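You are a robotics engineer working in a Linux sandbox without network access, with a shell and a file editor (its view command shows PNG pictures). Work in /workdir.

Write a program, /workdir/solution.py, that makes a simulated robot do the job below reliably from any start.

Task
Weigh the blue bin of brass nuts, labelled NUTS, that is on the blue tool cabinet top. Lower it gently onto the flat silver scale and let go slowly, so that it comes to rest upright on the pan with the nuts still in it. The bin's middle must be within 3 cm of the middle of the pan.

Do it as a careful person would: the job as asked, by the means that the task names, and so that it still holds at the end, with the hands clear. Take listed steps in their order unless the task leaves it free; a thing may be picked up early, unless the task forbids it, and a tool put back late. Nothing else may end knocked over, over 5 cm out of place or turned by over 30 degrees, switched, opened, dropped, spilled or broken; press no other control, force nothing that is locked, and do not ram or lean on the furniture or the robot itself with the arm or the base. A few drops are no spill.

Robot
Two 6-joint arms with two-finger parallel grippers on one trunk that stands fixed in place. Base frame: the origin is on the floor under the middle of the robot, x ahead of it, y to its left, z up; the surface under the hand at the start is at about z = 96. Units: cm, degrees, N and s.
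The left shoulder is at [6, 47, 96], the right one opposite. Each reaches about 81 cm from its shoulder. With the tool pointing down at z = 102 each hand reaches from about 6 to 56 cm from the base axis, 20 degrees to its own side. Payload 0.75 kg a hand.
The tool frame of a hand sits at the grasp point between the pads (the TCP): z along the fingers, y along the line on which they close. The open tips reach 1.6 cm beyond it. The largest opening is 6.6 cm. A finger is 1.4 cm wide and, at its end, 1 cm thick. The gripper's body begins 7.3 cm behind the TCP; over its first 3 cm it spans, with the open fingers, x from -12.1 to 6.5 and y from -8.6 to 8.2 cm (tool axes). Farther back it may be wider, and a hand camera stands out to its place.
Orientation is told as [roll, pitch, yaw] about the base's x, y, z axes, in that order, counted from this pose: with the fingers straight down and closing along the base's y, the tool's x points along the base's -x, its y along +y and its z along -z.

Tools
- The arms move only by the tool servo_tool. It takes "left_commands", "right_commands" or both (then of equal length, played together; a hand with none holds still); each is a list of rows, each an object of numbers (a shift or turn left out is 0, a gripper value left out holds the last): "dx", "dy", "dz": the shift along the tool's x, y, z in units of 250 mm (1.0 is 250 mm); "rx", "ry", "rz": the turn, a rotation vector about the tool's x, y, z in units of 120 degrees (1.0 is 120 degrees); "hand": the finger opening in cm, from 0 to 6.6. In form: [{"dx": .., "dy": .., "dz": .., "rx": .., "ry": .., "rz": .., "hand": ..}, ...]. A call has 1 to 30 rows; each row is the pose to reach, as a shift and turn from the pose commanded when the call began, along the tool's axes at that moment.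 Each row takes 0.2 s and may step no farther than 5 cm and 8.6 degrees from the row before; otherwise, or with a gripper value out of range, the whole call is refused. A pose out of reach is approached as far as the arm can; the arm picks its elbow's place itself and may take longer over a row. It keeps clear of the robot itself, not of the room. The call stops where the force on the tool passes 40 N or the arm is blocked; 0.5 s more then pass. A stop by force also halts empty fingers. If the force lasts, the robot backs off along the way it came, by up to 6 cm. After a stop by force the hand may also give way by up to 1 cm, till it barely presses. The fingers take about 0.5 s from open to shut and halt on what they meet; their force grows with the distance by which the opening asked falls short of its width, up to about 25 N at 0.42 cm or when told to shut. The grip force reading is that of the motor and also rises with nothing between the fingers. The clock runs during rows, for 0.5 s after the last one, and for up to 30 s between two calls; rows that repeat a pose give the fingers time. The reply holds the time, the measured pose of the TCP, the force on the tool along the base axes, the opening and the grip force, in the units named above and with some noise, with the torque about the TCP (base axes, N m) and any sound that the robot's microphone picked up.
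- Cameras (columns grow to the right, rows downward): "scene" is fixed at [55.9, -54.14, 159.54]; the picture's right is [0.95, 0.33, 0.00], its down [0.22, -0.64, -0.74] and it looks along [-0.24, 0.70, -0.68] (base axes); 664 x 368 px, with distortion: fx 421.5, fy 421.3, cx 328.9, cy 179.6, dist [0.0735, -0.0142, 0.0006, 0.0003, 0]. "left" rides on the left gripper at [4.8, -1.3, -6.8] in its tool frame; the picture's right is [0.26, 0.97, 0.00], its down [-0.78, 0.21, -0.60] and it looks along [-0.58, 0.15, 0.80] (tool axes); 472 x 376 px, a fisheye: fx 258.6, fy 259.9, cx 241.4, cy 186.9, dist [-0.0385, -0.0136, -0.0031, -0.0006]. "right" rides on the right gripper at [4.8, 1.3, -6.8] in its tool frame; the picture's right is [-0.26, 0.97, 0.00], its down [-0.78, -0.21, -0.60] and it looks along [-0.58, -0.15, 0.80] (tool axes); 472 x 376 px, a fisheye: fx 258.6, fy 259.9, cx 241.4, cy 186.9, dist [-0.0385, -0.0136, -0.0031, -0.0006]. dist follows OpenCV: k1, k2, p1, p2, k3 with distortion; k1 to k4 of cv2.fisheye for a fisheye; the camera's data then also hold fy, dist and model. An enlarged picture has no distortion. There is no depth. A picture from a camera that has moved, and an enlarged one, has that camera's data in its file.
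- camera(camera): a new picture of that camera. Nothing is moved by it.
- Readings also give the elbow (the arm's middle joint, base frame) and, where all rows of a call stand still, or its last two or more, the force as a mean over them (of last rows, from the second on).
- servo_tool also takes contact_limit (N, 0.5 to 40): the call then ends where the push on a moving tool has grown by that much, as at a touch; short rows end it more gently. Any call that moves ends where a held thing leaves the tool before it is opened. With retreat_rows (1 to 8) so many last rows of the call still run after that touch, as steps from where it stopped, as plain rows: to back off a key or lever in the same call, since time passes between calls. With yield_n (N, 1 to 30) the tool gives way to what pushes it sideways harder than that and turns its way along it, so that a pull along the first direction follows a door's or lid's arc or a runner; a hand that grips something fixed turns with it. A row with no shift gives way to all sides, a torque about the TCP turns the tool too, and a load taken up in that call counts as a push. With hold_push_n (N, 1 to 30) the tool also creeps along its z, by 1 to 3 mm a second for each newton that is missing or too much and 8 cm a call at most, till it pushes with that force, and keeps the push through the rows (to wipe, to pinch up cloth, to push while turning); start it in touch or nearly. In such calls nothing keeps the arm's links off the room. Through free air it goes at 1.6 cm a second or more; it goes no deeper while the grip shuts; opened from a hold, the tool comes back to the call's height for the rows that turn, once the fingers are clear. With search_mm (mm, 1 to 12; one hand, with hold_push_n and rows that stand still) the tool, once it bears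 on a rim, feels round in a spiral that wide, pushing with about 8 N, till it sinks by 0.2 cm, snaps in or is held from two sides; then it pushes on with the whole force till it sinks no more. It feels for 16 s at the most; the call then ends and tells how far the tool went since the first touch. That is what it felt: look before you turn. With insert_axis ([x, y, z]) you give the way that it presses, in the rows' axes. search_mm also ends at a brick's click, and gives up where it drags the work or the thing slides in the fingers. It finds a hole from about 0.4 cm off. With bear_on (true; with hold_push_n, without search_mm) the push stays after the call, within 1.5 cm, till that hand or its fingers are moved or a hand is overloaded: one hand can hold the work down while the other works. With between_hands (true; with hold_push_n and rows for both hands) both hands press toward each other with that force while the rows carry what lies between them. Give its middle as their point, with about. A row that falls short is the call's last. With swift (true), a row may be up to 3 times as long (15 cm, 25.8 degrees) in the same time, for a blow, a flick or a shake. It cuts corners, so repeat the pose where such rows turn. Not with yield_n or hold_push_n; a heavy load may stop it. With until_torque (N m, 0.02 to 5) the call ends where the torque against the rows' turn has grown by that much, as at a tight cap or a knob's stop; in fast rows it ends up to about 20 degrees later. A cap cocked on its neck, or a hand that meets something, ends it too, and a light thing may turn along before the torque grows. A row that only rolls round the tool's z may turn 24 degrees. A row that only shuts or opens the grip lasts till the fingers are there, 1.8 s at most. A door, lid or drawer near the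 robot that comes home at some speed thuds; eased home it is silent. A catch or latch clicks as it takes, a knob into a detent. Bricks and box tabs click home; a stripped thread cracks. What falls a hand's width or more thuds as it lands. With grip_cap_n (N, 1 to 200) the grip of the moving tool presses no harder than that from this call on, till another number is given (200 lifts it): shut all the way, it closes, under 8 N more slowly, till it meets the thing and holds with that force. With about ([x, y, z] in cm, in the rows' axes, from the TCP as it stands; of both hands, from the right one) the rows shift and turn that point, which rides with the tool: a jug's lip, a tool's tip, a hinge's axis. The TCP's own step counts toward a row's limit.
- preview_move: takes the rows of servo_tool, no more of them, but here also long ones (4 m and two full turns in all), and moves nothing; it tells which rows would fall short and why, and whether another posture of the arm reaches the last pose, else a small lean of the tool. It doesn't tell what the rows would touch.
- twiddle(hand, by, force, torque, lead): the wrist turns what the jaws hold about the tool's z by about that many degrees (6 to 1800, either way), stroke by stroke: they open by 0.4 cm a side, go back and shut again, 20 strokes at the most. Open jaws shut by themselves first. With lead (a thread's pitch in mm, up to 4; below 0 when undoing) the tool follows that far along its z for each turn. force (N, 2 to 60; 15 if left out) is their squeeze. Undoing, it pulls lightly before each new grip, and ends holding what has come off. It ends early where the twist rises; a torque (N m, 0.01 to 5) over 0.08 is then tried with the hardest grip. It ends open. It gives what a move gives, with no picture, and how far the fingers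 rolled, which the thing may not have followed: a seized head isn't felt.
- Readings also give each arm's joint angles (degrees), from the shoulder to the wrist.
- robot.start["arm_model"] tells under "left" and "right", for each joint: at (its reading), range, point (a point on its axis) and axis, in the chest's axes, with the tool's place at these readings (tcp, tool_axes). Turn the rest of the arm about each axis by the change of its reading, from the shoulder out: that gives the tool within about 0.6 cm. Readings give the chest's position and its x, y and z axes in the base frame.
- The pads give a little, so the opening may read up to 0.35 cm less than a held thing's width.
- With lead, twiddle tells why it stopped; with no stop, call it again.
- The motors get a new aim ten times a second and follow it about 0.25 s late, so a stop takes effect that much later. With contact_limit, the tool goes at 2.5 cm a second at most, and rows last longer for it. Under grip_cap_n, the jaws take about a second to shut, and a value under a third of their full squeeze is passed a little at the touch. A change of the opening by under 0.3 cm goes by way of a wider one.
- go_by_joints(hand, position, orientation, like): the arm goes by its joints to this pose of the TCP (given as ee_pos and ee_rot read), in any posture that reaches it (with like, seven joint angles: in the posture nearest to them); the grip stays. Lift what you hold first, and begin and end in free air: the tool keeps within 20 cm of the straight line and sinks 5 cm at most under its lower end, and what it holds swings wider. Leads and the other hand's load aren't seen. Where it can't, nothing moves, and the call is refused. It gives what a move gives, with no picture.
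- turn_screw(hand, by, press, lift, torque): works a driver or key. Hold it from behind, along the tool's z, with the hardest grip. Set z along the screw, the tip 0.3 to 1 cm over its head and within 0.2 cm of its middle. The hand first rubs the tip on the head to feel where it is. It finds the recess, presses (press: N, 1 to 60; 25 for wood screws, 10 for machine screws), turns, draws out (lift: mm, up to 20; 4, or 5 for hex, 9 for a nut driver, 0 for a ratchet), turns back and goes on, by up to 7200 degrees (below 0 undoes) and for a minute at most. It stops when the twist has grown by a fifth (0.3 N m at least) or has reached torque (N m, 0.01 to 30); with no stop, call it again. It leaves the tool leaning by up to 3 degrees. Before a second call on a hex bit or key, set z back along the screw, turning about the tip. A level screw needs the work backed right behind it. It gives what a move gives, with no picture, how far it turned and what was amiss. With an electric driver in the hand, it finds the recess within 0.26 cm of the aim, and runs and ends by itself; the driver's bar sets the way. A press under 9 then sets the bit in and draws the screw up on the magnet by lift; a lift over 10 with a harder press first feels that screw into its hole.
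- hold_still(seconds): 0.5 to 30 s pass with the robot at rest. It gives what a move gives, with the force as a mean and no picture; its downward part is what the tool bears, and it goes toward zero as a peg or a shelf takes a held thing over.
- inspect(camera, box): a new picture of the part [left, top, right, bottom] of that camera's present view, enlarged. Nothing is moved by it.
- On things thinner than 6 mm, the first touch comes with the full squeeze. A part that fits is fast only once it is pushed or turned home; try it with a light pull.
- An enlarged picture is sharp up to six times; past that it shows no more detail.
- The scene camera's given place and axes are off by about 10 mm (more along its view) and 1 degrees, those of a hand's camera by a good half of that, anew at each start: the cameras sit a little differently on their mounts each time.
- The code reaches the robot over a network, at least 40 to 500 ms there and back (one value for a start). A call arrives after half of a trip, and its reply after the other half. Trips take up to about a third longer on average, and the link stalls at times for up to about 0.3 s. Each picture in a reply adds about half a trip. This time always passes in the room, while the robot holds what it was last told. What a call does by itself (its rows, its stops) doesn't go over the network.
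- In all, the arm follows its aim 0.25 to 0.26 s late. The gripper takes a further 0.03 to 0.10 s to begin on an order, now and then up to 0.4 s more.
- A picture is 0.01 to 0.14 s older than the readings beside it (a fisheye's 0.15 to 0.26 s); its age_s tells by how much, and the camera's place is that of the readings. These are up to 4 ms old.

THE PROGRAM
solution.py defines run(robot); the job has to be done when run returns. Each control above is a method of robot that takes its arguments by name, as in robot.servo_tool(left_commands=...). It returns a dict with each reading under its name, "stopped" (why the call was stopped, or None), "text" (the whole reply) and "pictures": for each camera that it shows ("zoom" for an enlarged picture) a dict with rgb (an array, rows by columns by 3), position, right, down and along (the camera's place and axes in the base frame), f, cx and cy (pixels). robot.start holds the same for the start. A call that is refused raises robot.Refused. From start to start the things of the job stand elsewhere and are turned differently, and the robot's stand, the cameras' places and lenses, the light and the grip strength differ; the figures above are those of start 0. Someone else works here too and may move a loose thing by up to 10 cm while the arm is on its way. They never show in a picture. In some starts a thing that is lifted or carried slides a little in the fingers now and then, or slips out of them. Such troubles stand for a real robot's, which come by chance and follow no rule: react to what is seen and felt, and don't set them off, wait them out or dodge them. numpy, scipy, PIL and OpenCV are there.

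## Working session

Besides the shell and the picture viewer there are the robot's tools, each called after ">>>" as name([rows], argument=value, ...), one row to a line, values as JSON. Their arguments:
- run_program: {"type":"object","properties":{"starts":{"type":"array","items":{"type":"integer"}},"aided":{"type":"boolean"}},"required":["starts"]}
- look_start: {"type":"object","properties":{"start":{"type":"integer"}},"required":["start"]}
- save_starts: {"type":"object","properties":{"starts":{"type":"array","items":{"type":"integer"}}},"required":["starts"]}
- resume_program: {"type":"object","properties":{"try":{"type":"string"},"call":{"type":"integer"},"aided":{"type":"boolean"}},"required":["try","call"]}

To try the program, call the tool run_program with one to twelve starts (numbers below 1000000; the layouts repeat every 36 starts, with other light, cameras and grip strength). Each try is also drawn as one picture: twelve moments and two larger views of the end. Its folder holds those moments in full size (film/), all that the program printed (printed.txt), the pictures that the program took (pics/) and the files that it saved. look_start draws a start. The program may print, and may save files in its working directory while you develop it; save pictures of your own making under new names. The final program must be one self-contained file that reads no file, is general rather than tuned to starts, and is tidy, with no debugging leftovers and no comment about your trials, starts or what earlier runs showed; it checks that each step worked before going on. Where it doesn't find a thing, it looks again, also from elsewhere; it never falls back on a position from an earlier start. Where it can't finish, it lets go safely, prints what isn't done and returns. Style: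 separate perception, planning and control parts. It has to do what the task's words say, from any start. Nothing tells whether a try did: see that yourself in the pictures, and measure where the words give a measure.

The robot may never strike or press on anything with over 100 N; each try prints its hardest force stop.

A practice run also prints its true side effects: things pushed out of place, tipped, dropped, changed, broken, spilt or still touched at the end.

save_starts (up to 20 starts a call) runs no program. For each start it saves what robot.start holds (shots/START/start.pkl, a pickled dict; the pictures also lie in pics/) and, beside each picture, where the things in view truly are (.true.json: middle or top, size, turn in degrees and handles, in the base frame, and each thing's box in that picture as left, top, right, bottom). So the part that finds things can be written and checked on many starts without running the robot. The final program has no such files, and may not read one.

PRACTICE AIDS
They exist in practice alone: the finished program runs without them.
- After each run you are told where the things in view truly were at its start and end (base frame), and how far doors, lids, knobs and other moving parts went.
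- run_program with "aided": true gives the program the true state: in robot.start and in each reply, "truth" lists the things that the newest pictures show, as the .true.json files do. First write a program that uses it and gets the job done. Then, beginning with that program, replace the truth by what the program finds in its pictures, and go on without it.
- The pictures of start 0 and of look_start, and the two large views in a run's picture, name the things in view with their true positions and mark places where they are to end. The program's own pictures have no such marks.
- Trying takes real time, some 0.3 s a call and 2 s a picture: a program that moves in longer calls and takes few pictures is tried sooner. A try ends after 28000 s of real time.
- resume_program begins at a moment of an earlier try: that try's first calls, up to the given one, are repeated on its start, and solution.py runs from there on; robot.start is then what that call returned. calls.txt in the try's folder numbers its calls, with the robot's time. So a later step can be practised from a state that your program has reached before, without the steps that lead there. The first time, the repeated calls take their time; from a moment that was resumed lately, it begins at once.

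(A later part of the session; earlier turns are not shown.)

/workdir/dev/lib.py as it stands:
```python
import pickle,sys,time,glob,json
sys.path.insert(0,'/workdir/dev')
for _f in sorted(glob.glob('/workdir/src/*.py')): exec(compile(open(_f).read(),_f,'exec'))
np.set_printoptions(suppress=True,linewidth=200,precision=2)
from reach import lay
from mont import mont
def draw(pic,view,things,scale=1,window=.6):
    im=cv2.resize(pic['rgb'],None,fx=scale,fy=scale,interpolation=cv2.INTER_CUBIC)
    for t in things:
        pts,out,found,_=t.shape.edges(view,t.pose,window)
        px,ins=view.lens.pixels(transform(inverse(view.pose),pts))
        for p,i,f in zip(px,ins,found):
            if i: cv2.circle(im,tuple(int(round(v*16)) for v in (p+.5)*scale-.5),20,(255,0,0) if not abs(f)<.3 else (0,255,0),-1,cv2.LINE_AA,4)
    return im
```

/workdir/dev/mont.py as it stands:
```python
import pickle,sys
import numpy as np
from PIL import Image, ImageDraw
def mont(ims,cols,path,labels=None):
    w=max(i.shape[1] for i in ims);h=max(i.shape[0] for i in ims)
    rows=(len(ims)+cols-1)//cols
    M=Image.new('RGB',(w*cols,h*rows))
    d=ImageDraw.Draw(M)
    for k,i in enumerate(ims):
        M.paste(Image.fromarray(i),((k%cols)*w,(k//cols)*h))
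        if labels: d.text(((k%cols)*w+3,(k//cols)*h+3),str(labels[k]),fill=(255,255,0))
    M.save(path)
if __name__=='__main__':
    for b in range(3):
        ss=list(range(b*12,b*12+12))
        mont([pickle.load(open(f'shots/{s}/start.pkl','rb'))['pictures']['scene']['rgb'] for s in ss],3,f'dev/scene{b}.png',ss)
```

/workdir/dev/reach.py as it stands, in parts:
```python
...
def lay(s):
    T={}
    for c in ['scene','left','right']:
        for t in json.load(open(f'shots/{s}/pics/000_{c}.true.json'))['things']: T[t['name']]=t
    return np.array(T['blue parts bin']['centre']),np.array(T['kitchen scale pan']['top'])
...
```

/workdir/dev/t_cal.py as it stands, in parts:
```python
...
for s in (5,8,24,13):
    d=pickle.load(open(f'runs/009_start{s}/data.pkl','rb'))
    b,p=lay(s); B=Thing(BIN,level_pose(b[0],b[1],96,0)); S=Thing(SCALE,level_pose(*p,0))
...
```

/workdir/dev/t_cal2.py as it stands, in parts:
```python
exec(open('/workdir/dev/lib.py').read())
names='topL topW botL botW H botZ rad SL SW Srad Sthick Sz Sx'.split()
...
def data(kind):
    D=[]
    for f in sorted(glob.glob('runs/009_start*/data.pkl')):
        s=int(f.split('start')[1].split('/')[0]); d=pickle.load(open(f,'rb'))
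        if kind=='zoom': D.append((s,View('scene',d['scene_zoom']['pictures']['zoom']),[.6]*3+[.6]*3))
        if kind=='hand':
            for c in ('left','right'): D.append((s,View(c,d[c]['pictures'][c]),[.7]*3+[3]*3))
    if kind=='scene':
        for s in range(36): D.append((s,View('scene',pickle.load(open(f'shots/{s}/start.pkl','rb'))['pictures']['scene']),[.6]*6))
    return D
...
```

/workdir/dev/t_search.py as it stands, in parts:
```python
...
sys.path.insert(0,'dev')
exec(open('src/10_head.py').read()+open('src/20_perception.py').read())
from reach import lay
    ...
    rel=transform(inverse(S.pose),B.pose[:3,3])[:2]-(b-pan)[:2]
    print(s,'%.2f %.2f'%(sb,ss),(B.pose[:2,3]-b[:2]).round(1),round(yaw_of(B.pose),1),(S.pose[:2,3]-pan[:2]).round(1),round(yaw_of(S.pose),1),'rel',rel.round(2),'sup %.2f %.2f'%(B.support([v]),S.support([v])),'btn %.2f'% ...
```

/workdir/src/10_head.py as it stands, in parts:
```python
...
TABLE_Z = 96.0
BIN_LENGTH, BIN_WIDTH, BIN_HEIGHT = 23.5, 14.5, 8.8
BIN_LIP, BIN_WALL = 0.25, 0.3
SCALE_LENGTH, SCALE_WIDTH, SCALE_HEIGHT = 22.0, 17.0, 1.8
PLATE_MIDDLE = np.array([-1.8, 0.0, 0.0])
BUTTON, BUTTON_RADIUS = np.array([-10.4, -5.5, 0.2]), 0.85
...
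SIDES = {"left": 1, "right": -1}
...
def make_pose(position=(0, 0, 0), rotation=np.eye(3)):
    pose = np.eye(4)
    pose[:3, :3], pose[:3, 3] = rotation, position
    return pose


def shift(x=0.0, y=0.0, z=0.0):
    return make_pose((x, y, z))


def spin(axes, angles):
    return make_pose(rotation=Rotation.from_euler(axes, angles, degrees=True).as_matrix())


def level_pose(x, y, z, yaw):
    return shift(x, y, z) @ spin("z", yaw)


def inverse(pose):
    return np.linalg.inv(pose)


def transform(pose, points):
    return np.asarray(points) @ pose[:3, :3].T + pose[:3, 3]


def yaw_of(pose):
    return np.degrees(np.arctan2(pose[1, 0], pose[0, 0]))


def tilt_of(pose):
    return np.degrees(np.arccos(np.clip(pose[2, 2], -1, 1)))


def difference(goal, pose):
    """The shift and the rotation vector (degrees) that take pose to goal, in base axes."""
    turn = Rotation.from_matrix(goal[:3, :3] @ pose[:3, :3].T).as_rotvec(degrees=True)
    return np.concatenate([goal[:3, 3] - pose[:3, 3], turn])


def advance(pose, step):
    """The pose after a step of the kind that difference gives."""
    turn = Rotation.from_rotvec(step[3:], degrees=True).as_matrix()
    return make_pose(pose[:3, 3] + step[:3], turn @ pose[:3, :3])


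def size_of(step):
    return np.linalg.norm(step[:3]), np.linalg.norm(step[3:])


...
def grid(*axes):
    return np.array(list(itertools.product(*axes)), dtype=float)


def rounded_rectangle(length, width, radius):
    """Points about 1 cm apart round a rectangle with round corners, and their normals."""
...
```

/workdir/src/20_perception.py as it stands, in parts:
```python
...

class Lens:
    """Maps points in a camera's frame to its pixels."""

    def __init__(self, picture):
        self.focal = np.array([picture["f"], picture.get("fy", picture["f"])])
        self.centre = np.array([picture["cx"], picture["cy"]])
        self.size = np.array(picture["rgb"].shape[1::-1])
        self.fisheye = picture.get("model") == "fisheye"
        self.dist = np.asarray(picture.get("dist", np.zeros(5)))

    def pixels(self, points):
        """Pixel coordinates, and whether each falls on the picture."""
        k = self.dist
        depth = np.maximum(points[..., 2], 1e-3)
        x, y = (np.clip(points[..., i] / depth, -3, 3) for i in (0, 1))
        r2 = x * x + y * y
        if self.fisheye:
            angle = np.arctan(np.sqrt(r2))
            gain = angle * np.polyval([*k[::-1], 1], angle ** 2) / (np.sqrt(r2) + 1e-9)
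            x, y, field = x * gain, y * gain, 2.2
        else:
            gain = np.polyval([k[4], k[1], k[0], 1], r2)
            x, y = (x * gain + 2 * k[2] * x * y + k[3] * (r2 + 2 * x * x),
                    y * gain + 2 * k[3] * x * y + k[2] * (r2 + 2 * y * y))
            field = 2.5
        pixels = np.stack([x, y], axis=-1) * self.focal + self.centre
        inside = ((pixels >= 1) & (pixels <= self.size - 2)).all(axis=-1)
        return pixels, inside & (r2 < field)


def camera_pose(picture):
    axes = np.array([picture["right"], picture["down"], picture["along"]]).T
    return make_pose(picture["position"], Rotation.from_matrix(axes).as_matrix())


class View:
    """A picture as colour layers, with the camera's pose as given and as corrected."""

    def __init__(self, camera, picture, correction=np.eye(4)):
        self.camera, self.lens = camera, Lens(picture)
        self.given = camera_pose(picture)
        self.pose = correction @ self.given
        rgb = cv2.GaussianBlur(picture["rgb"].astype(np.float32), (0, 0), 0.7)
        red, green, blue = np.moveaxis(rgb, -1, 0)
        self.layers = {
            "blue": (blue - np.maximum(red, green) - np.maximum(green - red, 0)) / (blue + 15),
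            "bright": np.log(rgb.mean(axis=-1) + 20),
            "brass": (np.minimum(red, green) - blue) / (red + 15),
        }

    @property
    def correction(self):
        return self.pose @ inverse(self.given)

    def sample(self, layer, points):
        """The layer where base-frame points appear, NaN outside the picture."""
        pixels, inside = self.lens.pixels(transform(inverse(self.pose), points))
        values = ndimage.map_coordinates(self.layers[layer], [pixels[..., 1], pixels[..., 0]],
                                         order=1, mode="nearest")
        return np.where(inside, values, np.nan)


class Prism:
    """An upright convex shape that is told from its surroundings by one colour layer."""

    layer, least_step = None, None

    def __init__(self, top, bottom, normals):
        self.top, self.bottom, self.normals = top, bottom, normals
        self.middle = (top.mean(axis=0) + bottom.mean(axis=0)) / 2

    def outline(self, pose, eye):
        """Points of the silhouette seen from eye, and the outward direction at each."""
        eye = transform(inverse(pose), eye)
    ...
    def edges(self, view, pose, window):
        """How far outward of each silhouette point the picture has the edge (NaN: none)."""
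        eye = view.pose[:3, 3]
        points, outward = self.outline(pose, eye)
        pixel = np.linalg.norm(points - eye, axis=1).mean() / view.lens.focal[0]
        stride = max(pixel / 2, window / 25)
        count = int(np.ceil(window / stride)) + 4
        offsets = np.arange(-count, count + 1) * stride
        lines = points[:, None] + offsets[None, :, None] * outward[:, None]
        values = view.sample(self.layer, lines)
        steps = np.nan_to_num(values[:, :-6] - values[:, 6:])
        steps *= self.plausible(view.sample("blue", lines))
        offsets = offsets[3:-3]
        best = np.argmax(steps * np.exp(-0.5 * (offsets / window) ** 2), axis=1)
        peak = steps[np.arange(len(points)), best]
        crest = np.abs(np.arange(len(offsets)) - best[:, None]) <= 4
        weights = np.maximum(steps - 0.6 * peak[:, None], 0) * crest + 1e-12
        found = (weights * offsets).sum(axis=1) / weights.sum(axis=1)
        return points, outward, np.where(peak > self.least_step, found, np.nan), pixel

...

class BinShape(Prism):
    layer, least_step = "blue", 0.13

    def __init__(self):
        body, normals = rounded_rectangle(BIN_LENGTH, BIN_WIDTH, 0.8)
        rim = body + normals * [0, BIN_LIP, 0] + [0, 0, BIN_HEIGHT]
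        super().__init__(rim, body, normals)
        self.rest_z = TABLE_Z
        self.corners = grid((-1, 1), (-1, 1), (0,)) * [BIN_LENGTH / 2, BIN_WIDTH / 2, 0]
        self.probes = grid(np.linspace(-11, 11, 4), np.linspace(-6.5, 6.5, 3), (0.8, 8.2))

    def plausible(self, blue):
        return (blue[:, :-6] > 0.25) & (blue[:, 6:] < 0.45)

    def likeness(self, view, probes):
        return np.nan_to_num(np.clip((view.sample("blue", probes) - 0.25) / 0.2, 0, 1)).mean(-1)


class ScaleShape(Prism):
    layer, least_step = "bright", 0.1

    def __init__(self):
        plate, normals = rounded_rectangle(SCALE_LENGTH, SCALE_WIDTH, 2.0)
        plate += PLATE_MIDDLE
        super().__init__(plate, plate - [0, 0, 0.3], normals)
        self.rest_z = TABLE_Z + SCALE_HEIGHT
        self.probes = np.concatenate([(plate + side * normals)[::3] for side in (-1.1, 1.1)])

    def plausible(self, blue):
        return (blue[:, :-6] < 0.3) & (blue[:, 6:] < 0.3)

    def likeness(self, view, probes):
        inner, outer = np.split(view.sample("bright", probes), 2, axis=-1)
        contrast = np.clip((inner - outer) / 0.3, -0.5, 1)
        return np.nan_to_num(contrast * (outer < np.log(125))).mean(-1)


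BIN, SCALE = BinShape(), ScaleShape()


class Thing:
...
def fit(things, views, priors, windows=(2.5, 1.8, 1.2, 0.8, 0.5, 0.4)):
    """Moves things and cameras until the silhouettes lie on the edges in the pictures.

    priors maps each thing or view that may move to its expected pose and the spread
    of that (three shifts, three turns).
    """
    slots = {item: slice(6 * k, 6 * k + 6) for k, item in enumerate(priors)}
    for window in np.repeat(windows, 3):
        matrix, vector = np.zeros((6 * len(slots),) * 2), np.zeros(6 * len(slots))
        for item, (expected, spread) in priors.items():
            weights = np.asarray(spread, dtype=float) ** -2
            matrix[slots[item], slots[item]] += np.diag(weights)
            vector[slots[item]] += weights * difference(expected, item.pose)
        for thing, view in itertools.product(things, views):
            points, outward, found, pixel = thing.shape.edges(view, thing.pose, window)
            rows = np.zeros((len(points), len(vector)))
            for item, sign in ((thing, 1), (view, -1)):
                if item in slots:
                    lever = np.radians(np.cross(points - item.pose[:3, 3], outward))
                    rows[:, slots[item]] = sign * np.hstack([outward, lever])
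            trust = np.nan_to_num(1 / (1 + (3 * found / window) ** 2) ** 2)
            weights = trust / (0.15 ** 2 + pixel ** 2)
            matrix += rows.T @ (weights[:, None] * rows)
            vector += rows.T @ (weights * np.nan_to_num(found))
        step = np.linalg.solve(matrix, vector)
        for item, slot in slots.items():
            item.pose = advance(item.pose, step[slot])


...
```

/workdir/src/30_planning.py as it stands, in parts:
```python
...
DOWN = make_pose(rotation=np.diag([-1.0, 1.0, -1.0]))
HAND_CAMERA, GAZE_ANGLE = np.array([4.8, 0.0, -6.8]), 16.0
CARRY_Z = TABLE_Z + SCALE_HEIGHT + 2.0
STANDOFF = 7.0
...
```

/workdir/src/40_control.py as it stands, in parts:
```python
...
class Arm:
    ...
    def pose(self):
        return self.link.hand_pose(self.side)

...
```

```bash
cd /workdir && python3 - <<'E'
s=open('src/10_head.py').read()
s=s.replace('''BIN_LENGTH, BIN_WIDTH, BIN_HEIGHT = 23.5, 14.5, 8.8
BIN_LIP, BIN_WALL = 0.25, 0.3
SCALE_LENGTH, SCALE_WIDTH, SCALE_HEIGHT = 22.0, 17.0, 1.8
''','''BIN_LENGTH, BIN_WIDTH, BIN_HEIGHT = 23.5, 15.0, 8.8
BIN_LIP, BIN_TAPER, BIN_WALL = 0.38, 0.47, 0.3
SCALE_LENGTH, SCALE_WIDTH, PAN_Z = 21.85, 16.8, TABLE_Z + 1.8
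''')
open('src/10_head.py','w').write(s)
s=open('src/30_planning.py').read()
s=s.replace('CARRY_Z = TABLE_Z + SCALE_HEIGHT + 2.0','CARRY_Z = PAN_Z + 2.0').replace('[4.8, 0.0, -6.8]), 16.0','[4.8, 0.0, -6.8]), 21.0')
open('src/30_planning.py','w').write(s)
s=open('src/20_perception.py').read()
s=s[:s.index('class BinShape')]
s=s.replace('layer, least_step = None, None','layer, least_step, fringe = None, None, 0.0')
s=s.replace("found = (weights * offsets).sum(axis=1) / weights.sum(axis=1)","found = (weights * offsets).sum(axis=1) / weights.sum(axis=1) - self.fringe * pixel")
s=s.replace('''    @property
    def correction(self):
        return self.pose @ inverse(self.given)

''','').replace('''    def __init__(self, camera, picture, correction=np.eye(4)):
        self.camera, self.lens = camera, Lens(picture)
        self.given = camera_pose(picture)
        self.pose = correction @ self.given
''','''    def __init__(self, camera, picture):
        self.camera, self.lens = camera, Lens(picture)
        self.given = self.pose = camera_pose(picture)
        self.calibrated = False
''').replace('''    def sample(self, layer, points):
        """The layer where base-frame points appear, NaN outside the picture."""
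        pixels, inside = self.lens.pixels(transform(inverse(self.pose), points))
''','''    def pixels(self, points):
        return self.lens.pixels(transform(inverse(self.pose), points))

    def sample(self, layer, points):
        """The layer where base-frame points appear, NaN outside the picture."""
        pixels, inside = self.pixels(points)
''')
s+='''class BinShape(Prism):
    layer, least_step, fringe = "blue", 0.13, 0.6

    def __init__(self):
        body, normals = rounded_rectangle(BIN_LENGTH, BIN_WIDTH, 1.0)
        rim = body + normals * [0, BIN_LIP, 0] + [0, 0, BIN_HEIGHT]
        super().__init__(rim, body - BIN_TAPER * normals + [0, 0, 0.25], normals)
        self.probes = grid(np.linspace(-10.8, 10.8, 4), np.linspace(-6.5, 6.5, 3), (0.8, 8.2))

    def plausible(self, blue):
        return (blue[:, :-6] > 0.25) & (blue[:, 6:] < 0.45)

    def likeness(self, view, probes):
        return np.nan_to_num(np.clip((view.sample("blue", probes) - 0.25) / 0.2, 0, 1)).mean(-1)


class ScaleShape(Prism):
    layer, least_step = "bright", 0.1

    def __init__(self):
        plate, normals = rounded_rectangle(SCALE_LENGTH, SCALE_WIDTH, 2.0)
        plate += PLATE_MIDDLE
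        super().__init__(plate, plate - [0, 0, 0.4], normals)
        self.probes = np.concatenate([(plate + side * normals)[::4] for side in (-1.3, 1.3)])

    def plausible(self, blue):
        return (blue[:, :-6] < 0.3) & (blue[:, 6:] < 0.3)

    def likeness(self, view, probes):
        inner, outer = np.split(view.sample("bright", probes), 2, axis=-1)
        return np.nan_to_num(np.clip((inner - outer) / 0.3, -0.5, 1)).mean(-1)


BIN, SCALE = BinShape(), ScaleShape()

RESTING = (5, 5, 0.02, 0.05, 0.05, 10)
LOOSE = (3, 3, 2, 6, 6, 10)
SCENE_CAMERA_ERROR = (0.7, 0.7, 0.7, 0.6, 0.6, 0.6)
HAND_CAMERA_ERROR = (0.6, 0.6, 0.6, 2.5, 2.5, 2.5)


class Thing:
    """A shape at an estimated pose."""

    def __init__(self, shape, pose):
        self.shape, self.pose = shape, pose

    def support(self, views):
        return sum(self.shape.support(view, self.pose) for view in views)


def search(shape, views, middle, extent):
    """The level pose within extent (x, y) of middle that looks most like the shape."""
    places = middle + grid(*(np.arange(-half, half + 0.1, 1.5) for half in extent), (0,))
    best = (-np.inf, None)
    for yaw in range(-90, 90, 10):
        turned = spin("z", yaw)
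        probes = places[:, None] + transform(turned, shape.probes)
        scores = sum(shape.likeness(view, probes) for view in views)
        if scores.max() > best[0]:
            best = (scores.max(), make_pose(places[scores.argmax()]) @ turned)
    return best[1]


def align(view, things):
    """Turns a camera's pose until the things lie roughly where its picture shows them."""
    eye, swing = view.pose[:3, 3], np.arange(-9, 9.1, 1.0)
    turns = grid(swing, swing, swing[1::2]) @ view.pose[:3, :3].T
    matrices = Rotation.from_rotvec(turns, degrees=True).as_matrix()
    scores = -0.001 * (turns ** 2).sum(axis=1)
    for thing in things:
        rays = transform(thing.pose, thing.shape.probes) - eye
        scores += thing.shape.likeness(view, eye + rays @ matrices)
    view.pose = advance(view.pose, np.concatenate([np.zeros(3), turns[scores.argmax()]]))


def fit(things, views, priors, windows=(2.5, 1.8, 1.2, 0.8, 0.5, 0.4)):
    """Moves things and cameras until the silhouettes lie on the edges in the pictures.

    priors maps each thing or view that may move to its expected pose and the spread
    of that (three shifts, three turns).
    """
    slots = {item: slice(6 * k, 6 * k + 6) for k, item in enumerate(priors)}
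    for window in np.repeat(windows, 3):
        matrix, vector = np.zeros((6 * len(slots),) * 2), np.zeros(6 * len(slots))
        for item, (expected, spread) in priors.items():
            weights = np.asarray(spread, dtype=float) ** -2
            matrix[slots[item], slots[item]] += np.diag(weights)
            vector[slots[item]] += weights * difference(expected, item.pose)
        for thing, view in itertools.product(things, views):
            points, outward, found, pixel = thing.shape.edges(view, thing.pose, window)
            rows = np.zeros((len(points), len(vector)))
            for item, sign in ((thing, 1), (view, -1)):
                if item in slots:
                    lever = np.radians(np.cross(points - item.pose[:3, 3], outward))
                    rows[:, slots[item]] = sign * np.hstack([outward, lever])
            trust = np.nan_to_num(1 / (1 + (3 * found / window) ** 2) ** 2)
            weights = trust / (0.15 ** 2 + pixel ** 2 + (window / 3) ** 2)
            matrix += rows.T @ (weights[:, None] * rows)
            vector += rows.T @ (weights * np.nan_to_num(found))
        step = np.linalg.solve(matrix, vector)
        for item, slot in slots.items():
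            item.pose = advance(item.pose, step[slot])


def refit(shape, guess, views, spread):
    thing = Thing(shape, guess)
    fit([thing], views, {thing: (guess, spread)})
    return thing


def button_contrast(pose, views):
    """How much darker than the plate round it the tare button's place looks."""
    ring = np.array([[np.cos(a), np.sin(a), 0] for a in np.radians(range(0, 360, 30))])
    spots = transform(pose, BUTTON + np.array([0.55 * ring, 1.5 * ring]))
    levels = [np.median(view.sample("bright", spots), axis=1) for view in views]
    return np.nansum([plate - button for button, plate in levels])


def facing_button(pose, views):
    """Of the two poses that fit the scale's outline, the one that also fits its button."""
    turned = pose @ shift(*(2 * PLATE_MIDDLE)) @ spin("z", 180)
    return max((pose, turned), key=lambda option: button_contrast(option, views))
'''
open('src/20_perception.py','w').write(s)
E
cat > dev/t_surv.py <<'E'
exec(open('/workdir/dev/lib.py').read())
def survey(views):
    unsure={v:(v.given,SCENE_CAMERA_ERROR if v.camera=='scene' else HAND_CAMERA_ERROR) for v in views}
    B=Thing(BIN,search(BIN,views,np.array([48,0,TABLE_Z]),(21,81)))
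    for v in unsure:
        if v.camera!='scene': align(v,[B])
    b0=B.pose
    fit([B],views,{B:(B.pose,RESTING),**unsure})
    S=Thing(SCALE,search(SCALE,views,np.array([48,0,PAN_Z]),(21,81)))
    s0=S.pose
    fit([B,S],views,{B:(b0,RESTING),S:(s0,RESTING),**unsure})
    S.pose=facing_button(S.pose,views)
    return B,S
def rep(s,B,S,views,t):
    b,pan=lay(s)
    rel=transform(inverse(S.pose),B.pose[:3,3])[:2]-(b-pan)[:2]
    print(s,(B.pose[:2,3]-b[:2]).round(1),round(yaw_of(B.pose),1),(S.pose[:2,3]-pan[:2]).round(1),round(yaw_of(S.pose),1),'rel',rel.round(2),'sup',np.array([B.support([v]) for v in views]),np.array([S.support([v]) for v in views]),'btn %.2f'%button_contrast(S.pose,views),'t %.1f'%(time.time()-t))
for s in (5,8,9,13,24,32):
    d=pickle.load(open(f'runs/009_start{s}/data.pkl','rb')); t=time.time()
    views=[View('scene',d['scene_zoom']['pictures']['zoom'])]+[View(c,d[c]['pictures'][c]) for c in SIDES]
    rep(s,*survey(views),views,t)
for s in range(36):
    st=pickle.load(open(f'shots/{s}/start.pkl','rb')); t=time.time()
    views=[View(c,st['pictures'][c]) for c in ('scene','left','right')]
    rep(s,*survey(views),views,t)
E
python3 dev/t_surv.py
```

```text
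5 [ 0.8 -0.3] -0.3 [ 0.6 -0.2] -0.1 rel [ 0.08 -0.12] sup [1.   1.   0.78] [0.73 0.93 0.78] btn 0.08 t 3.3
8 [-0.2  0. ] 0.1 [-0.3  0. ] 0.1 rel [0.14 0.01] sup [1.   0.88 0.95] [1.   0.59 1.  ] btn 1.29 t 3.0
9 [-0.1  1.1] -0.2 [-0.4  1.2] -0.0 rel [ 0.29 -0.17] sup [1.   0.99 0.76] [0.58 0.92 1.  ] btn 0.21 t 3.0
13 [-0.4  0.2] 0.0 [-0.3  0.8] 0.5 rel [ 0.07 -0.6 ] sup [0.4  0.91 0.57] [0.49 0.96 0.89] btn 0.07 t 2.8
24 [-0.3  0.4] -0.5 [-0.5  0.2] -0.3 rel [0.09 0.18] sup [0.97 0.54 0.89] [1.   0.65 1.  ] btn 1.29 t 4.2
32 [0.6 0. ] -0.4 [ 0.5 -0. ] -0.2 rel [0.08 0.04] sup [0.61 0.94 0.84] [0.97 0.65 1.  ] btn 1.13 t 3.7
0 [-0.4 -0.7] 0.4 [-0.2 -0.7] 0.2 rel [-0.04  0.1 ] sup [0.93 0.85 0.2 ] [1.   0.34 1.  ] btn 1.04 t 3.5
1 [0.7 0.7] 0.2 [0.6 0.8] 0.4 rel [ 0.33 -0.04] sup [0.78 0.87 0.  ] [1.   0.42 0.01] btn 0.25 t 3.0
2 [ 0.8 -0.9] -0.2 [ 0.6 -0.7] 0.3 rel [ 0.33 -0.21] sup [0.74 0.91 0.16] [0.74 0.22 0.92] btn 0.68 t 3.0
3 [ 0.1 -0.1] -0.7 [0.  0.3] 0.4 rel [ 0.19 -0.41] sup [0.72 0.5  0.  ] [1.  0.2 0. ] btn 0.63 t 3.1
4 [ 0.8 -1.1] -4.5 [ 0.4 -0.5] -0.8 rel [ 0.03 -0.62] sup [0.51 0.   0.16] [0.61 0.   0.91] btn 0.74 t 3.2
5 [ 0.6 -0.5] -1.5 [ 0.5 -0.2] 0.2 rel [ 0.14 -0.24] sup [0.77 0.   0.2 ] [0.96 0.   1.  ] btn 0.78 t 3.6
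6 [ 0.1 -3. ] -0.3 [-0.2 -3.1] -0.1 rel [0.24 0.12] sup [0.96 0.   0.02] [0.96 0.   0.36] btn 0.08 t 2.8
7 [ 0.2 -0.2] -0.0 [-0.2  0.1] -0.1 rel [ 0.27 -0.33] sup [0.95 0.   0.17] [0.93 0.   0.88] btn 1.16 t 2.8
8 [ 0.4 -0.1] -0.1 [ 0.3 -0.1] 0.1 rel [ 0.09 -0.06] sup [0.91 0.   0.22] [1.   0.   0.96] btn 1.07 t 2.8
9 [ 2.5 -3.5] -16.4 [-0.6 -0.3] -3.0 rel [ 1.36 -2.97] sup [0.21 0.   0.11] [0.36 0.   0.86] btn 0.52 t 2.8
10 [0.3 1.6] 0.2 [0.2 1.4] 0.2 rel [0.16 0.23] sup [0.88 0.24 0.26] [1.   0.15 0.89] btn 1.14 t 4.0
11 [1.1 1.7] 1.9 [2.2 1.6] 2.2 rel [0.3  0.06] sup [0.98 0.11 0.  ] [1.   0.   0.16] btn 0.20 t 3.4
12 [ 0.3 -0. ] 0.1 [0.7 0.1] 1.4 rel [ 0.31 -0.01] sup [0.9  0.   0.19] [0.93 0.   0.96] btn 0.70 t 3.1
13 [0.6 0.1] -0.2 [0.4 0.2] -0.3 rel [ 0.09 -0.13] sup [0.95 0.11 0.18] [0.95 0.   1.  ] btn 0.61 t 3.3
14 [0.6 0.3] 0.1 [0.7 0.3] 0.1 rel [ 0.05 -0.04] sup [0.89 0.97 0.  ] [1.   0.36 0.  ] btn 0.40 t 3.5
15 [0.4 0.1] -0.1 [0.2 0.3] -0.3 rel [ 0.05 -0.27] sup [0.65 0.63 0.  ] [0.96 0.18 0.  ] btn 0.34 t 4.5
16 [0.8 0.1] 29.7 [-1.4  1. ] -0.5 rel [ 1.95 -0.8 ] sup [0.12 0.08 0.  ] [0.96 0.   1.  ] btn 0.57 t 4.2
17 [-0.   0.5] -0.5 [-0.1  0.8] 0.2 rel [ 0.23 -0.24] sup [0.8  0.83 0.  ] [1.   0.22 0.15] btn 0.20 t 4.3
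18 [-0.   0.2] 0.7 [ 0.2 -0. ] 1.2 rel [0.43 0.21] sup [0.99 0.13 0.22] [1. 0. 1.] btn 0.62 t 4.9
19 [ 0.3 -0.4] 0.1 [ 0.3 -0.5] -0.1 rel [-0.08  0.13] sup [0.99 0.94 0.26] [1.   0.19 0.86] btn 0.92 t 4.2
20 [0.6 0.4] 0.4 [0.8 0.4] 0.7 rel [0.17 0.05] sup [0.92 0.   0.19] [0.93 0.   0.96] btn 0.66 t 4.2
21 [-0.6  0.3] 0.0 [-0.7  0.1] -0.0 rel [0.04 0.17] sup [1.   0.82 0.16] [0.81 0.15 0.85] btn 0.83 t 4.4
22 [ 0.1 -0. ] 0.2 [ 0.2 -0.2] 0.6 rel [0.08 0.1 ] sup [0.99 0.86 0.27] [0.95 0.41 0.74] btn 1.58 t 5.0
23 [-0.1  0.5] -0.7 [-0.1  0.6] 0.0 rel [-0.   -0.04] sup [0.85 0.09 0.  ] [0.97 0.   0.  ] btn 0.42 t 3.8
24 [-0.1 -0.2] -0.8 [-0.4 -0.2] -0.7 rel [ 0.12 -0.01] sup [0.85 0.85 0.04] [1.   0.36 0.85] btn 0.99 t 4.4
25 [-1.1  0.6] 0.4 [-1.   0.5] 0.2 rel [-0.01  0.05] sup [0.99 1.   0.02] [1.   0.51 0.45] btn 1.01 t 2.9
26 [ 0.5 -0.1] -0.0 [ 0.3 -0.3] -0.2 rel [0.18 0.18] sup [0.97 0.   0.8 ] [1.   0.   0.49] btn 0.47 t 2.8
27 [-0.7  0.3] -0.1 [-0.7  0.2] 0.2 rel [0.09 0.08] sup [0.88 0.93 0.  ] [0.97 0.41 0.  ] btn 0.24 t 2.8
28 [ 0.5 -0.6] -1.2 [ 0.1 -0.5] -0.4 rel [ 0.15 -0.07] sup [0.93 0.05 0.31] [1. 0. 1.] btn 1.04 t 3.2
29 [1.4 1.1] -0.2 [1.2 0.8] -0.2 rel [0.11 0.34] sup [1.   0.16 0.  ] [0.99 0.   0.  ] btn 0.61 t 3.1
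30 [ 0.1 -0.4] -0.5 [-0.1 -0.3] -0.2 rel [ 0.12 -0.04] sup [0.99 0.92 0.12] [0.7  0.27 0.82] btn 0.65 t 3.7
31 [-0.1  1.1] 0.0 [-0.1  1.1] -0.2 rel [0.04 0.05] sup [0.89 0.   0.46] [1. 0. 1.] btn 1.21 t 2.9
32 [1.1 2.8] -22.2 [1.1 0.4] -1.1 rel [-0.48  2.53] sup [0.07 0.34 0.13] [0.97 0.14 0.85] btn 1.28 t 2.8
33 [0.4 0.1] 0.1 [0.3 0. ] -0.1 rel [0.05 0.11] sup [0.96 0.97 0.24] [1.   0.15 0.95] btn 1.00 t 2.7
34 [-1.1  0.9] 0.5 [-1.1  0.9] 0.2 rel [0.07 0.05] sup [0.78 0.   0.18] [0.91 0.   0.62] btn 1.10 t 3.1
35 [0.2 0.3] -0.1 [0.1 0.1] -0.2 rel [0.05 0.17] sup [0.82 0.98 0.  ] [0.73 0.39 0.  ] btn 0.76 t 2.8
```

```bash
cd /workdir && python3 - <<'E'
s=open('src/20_perception.py').read()
a=s.index('def align(view, things):'); b=s.index('def fit(things')
s=s[:a]+'''def align(view, things):
    """Turns a camera's pose until the things lie roughly where its picture shows them."""
    eye, swing = view.pose[:3, 3], np.linspace(-3.6, 3.6, 19) * view.spread[-1]
    turns = grid(swing, swing, swing[1::2]) @ view.pose[:3, :3].T
    matrices = Rotation.from_rotvec(turns, degrees=True).as_matrix()
    scores = -0.006 * ((turns / view.spread[-1]) ** 2).sum(axis=1)
    for thing in things:
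        rays = transform(thing.pose, thing.shape.probes) - eye
        scores += thing.shape.likeness(view, eye + rays @ matrices)
    view.pose = advance(view.pose, np.concatenate([np.zeros(3), turns[scores.argmax()]]))


'''+s[b:]
s=s.replace('''RESTING = (5, 5, 0.02, 0.05, 0.05, 10)
LOOSE = (3, 3, 2, 6, 6, 10)
SCENE_CAMERA_ERROR = (0.7, 0.7, 0.7, 0.6, 0.6, 0.6)
HAND_CAMERA_ERROR = (0.6, 0.6, 0.6, 2.5, 2.5, 2.5)

''','')
s=s.replace('''class Lens:''','''RESTING = (5, 5, 0.02, 0.05, 0.05, 10)
LOOSE = (3, 3, 2, 6, 6, 10)
SCENE_CAMERA_ERROR = (0.7, 0.7, 0.7, 0.7, 0.7, 0.7)
HAND_CAMERA_ERROR = (0.6, 0.6, 0.6, 2.5, 2.5, 2.5)
WORK_AREA_MIDDLE, WORK_AREA_EXTENT = np.array([48.0, 0.0]), (21, 81)
LEAST_SUPPORT = 0.7


class Lens:''')
s=s.replace('''        self.calibrated = False
''','''        self.spread = SCENE_CAMERA_ERROR if camera == "scene" else HAND_CAMERA_ERROR
''')
a=s.index('def facing_button')
s=s[:a]+'''def facing_button(pose, views):
    """The scale's outline fits two poses: turns this one round if the button says so."""
    turned = pose @ shift(*(2 * PLATE_MIDDLE)) @ spin("z", 180)
    return turned if button_contrast(turned, views) > button_contrast(pose, views) + 0.5 else pose


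def resting(pose):
    """The bin's pose set flat on the cabinet top or on the pan, if it nearly is; else None."""
    for height in (TABLE_Z, PAN_Z):
        if abs(pose[2, 3] - height) < 0.6 and tilt_of(pose) < 3.0:
            return level_pose(*pose[:2, 3], height, yaw_of(pose))
    return None


class Tracker:
    """Keeps the poses of the bin and the scale, and of the cameras that have stayed put."""

    def __init__(self):
        self.bin = self.scale = None
        self.calibrated = {}

    def recall(self, views):
        """Gives cameras that have not moved their known poses; returns priors for the rest."""
        unsure = {}
        for view in views:
            known = self.calibrated.get(view.camera)
            if known and max(size_of(difference(view.given, known.given))) < 0.4:
                view.pose = known.pose @ inverse(known.given) @ view.given
            else:
                unsure[view] = (view.given, view.spread)
        return unsure

    def find_scale(self, views, middle, extent):
        """The scale where it was last seen, unless the pictures plainly have it elsewhere."""
        found = refit(SCALE, search(SCALE, views, [*middle, PAN_Z], extent), views, RESTING)
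        if self.scale and found.support(views) < self.scale.support(views) + 0.25 * len(views):
            return self.scale
        return found

    def survey(self, views):
        """Finds both things anywhere in the work area and corrects the cameras by them."""
        unsure = self.recall(views)
        first = len(unsure) == len(views)
        middle, extent, things = WORK_AREA_MIDDLE, WORK_AREA_EXTENT, []
        for _ in range(2):
            guess = search(BIN, views, [*middle, TABLE_Z], extent)
            things[:1] = [Thing(BIN, guess)]
            for view in unsure:
                align(view, things)
            priors = {things[0]: (guess, RESTING if first else LOOSE), **unsure}
            fit(things, views, priors)
            scale = self.find_scale(views, WORK_AREA_MIDDLE, WORK_AREA_EXTENT)
            things[1:] = [scale]
            if scale is not self.scale:
                priors[scale] = (scale.pose, RESTING)
            fit(things, views, priors)
            middle, extent = things[0].pose[:2, 3], (6, 6)
        scale.pose = facing_button(scale.pose, views)
        return things
'''
open('src/20_perception.py','w').write(s)
E
cat > dev/t_surv.py <<'E'
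exec(open('/workdir/dev/lib.py').read())
def rep(s,B,S,views,t):
    b,pan=lay(s)
    rel=transform(inverse(S.pose),B.pose[:3,3])[:2]-(b-pan)[:2]
    print(s,(B.pose[:2,3]-b[:2]).round(1),round(yaw_of(B.pose),1),(S.pose[:2,3]-pan[:2]).round(1),round(yaw_of(S.pose),1),'rel',rel.round(2),'sup',np.array([B.support([v]) for v in views]),np.array([S.support([v]) for v in views]),'t %.1f'%(time.time()-t))
for s in (5,8,9,13,24,32):
    d=pickle.load(open(f'runs/009_start{s}/data.pkl','rb')); t=time.time()
    views=[View('scene',d['scene_zoom']['pictures']['zoom'])]+[View(c,d[c]['pictures'][c]) for c in SIDES]
    rep(s,*Tracker().survey(views),views,t)
for s in (2,3,4,5,9,11,16,32):
    st=pickle.load(open(f'shots/{s}/start.pkl','rb')); t=time.time()
    views=[View(c,st['pictures'][c]) for c in ('scene','left','right')]
    rep(s,*Tracker().survey(views),views,t)
E
python3 dev/t_surv.py; nproc
```

```text
5 [ 0.7 -0.3] -0.3 [ 0.6 -0.2] -0.2 rel [ 0.07 -0.12] sup [1.   1.   0.78] [0.73 0.93 0.78] t 5.8
8 [-0.3 -0. ] 0.1 [-0.4 -0. ] 0.0 rel [0.14 0.01] sup [1.   0.88 0.95] [1.   0.59 1.  ] t 6.1
9 [-0.1  1.1] -0.2 [-0.4  1.2] -0.0 rel [ 0.29 -0.16] sup [1.   0.99 0.78] [0.58 0.92 1.  ] t 6.0
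13 [0.  0.3] -0.7 [-0.3  0.5] -0.3 rel [ 0.21 -0.27] sup [1.   0.83 0.63] [0.86 0.96 0.89] t 8.2
24 [-0.3  0.4] -0.4 [-0.5  0.2] -0.3 rel [0.1  0.18] sup [0.97 0.54 0.89] [1.   0.65 1.  ] t 9.7
32 [0.6 0. ] -0.2 [ 0.5 -0. ] -0.0 rel [0.08 0.05] sup [0.61 0.93 0.84] [0.97 0.65 1.  ] t 9.2
2 [ 0.8 -0.9] -0.2 [ 0.6 -0.7] 0.3 rel [ 0.32 -0.21] sup [0.74 0.91 0.16] [0.74 0.22 0.92] t 9.5
3 [0.2 0. ] -0.6 [0.1 0.4] 0.3 rel [ 0.21 -0.42] sup [0.74 0.5  0.  ] [1.   0.22 0.  ] t 7.7
4 [ 1.1 -1.7] -0.5 [ 0.5 -0.6] -0.8 rel [ 0.29 -1.13] sup [0.46 0.   0.2 ] [0.65 0.   0.91] t 9.3
5 [ 0.5 -0.6] -1.5 [ 0.4 -0.4] 0.1 rel [ 0.14 -0.23] sup [0.79 0.   0.2 ] [0.96 0.   1.  ] t 9.9
9 [0.2 1. ] 0.1 [0.1 1.3] 0.3 rel [ 0.28 -0.31] sup [0.53 0.   0.2 ] [0.93 0.   0.86] t 7.9
11 [0.6 2.1] 1.8 [1.7 2.1] 2.3 rel [ 0.43 -0.05] sup [0.96 0.12 0.  ] [1.   0.   0.26] t 7.0
16 [-0.9  0.4] -0.5 [-1.3  0.8] -0.6 rel [ 0.15 -0.37] sup [0.99 0.09 0.  ] [0.96 0.   1.  ] t 7.2
32 [3.  0.7] -24.1 [1.  0.5] -0.4 rel [1.78 0.28] sup [0.06 0.31 0.07] [0.97 0.04 0.85] t 9.8
2
```

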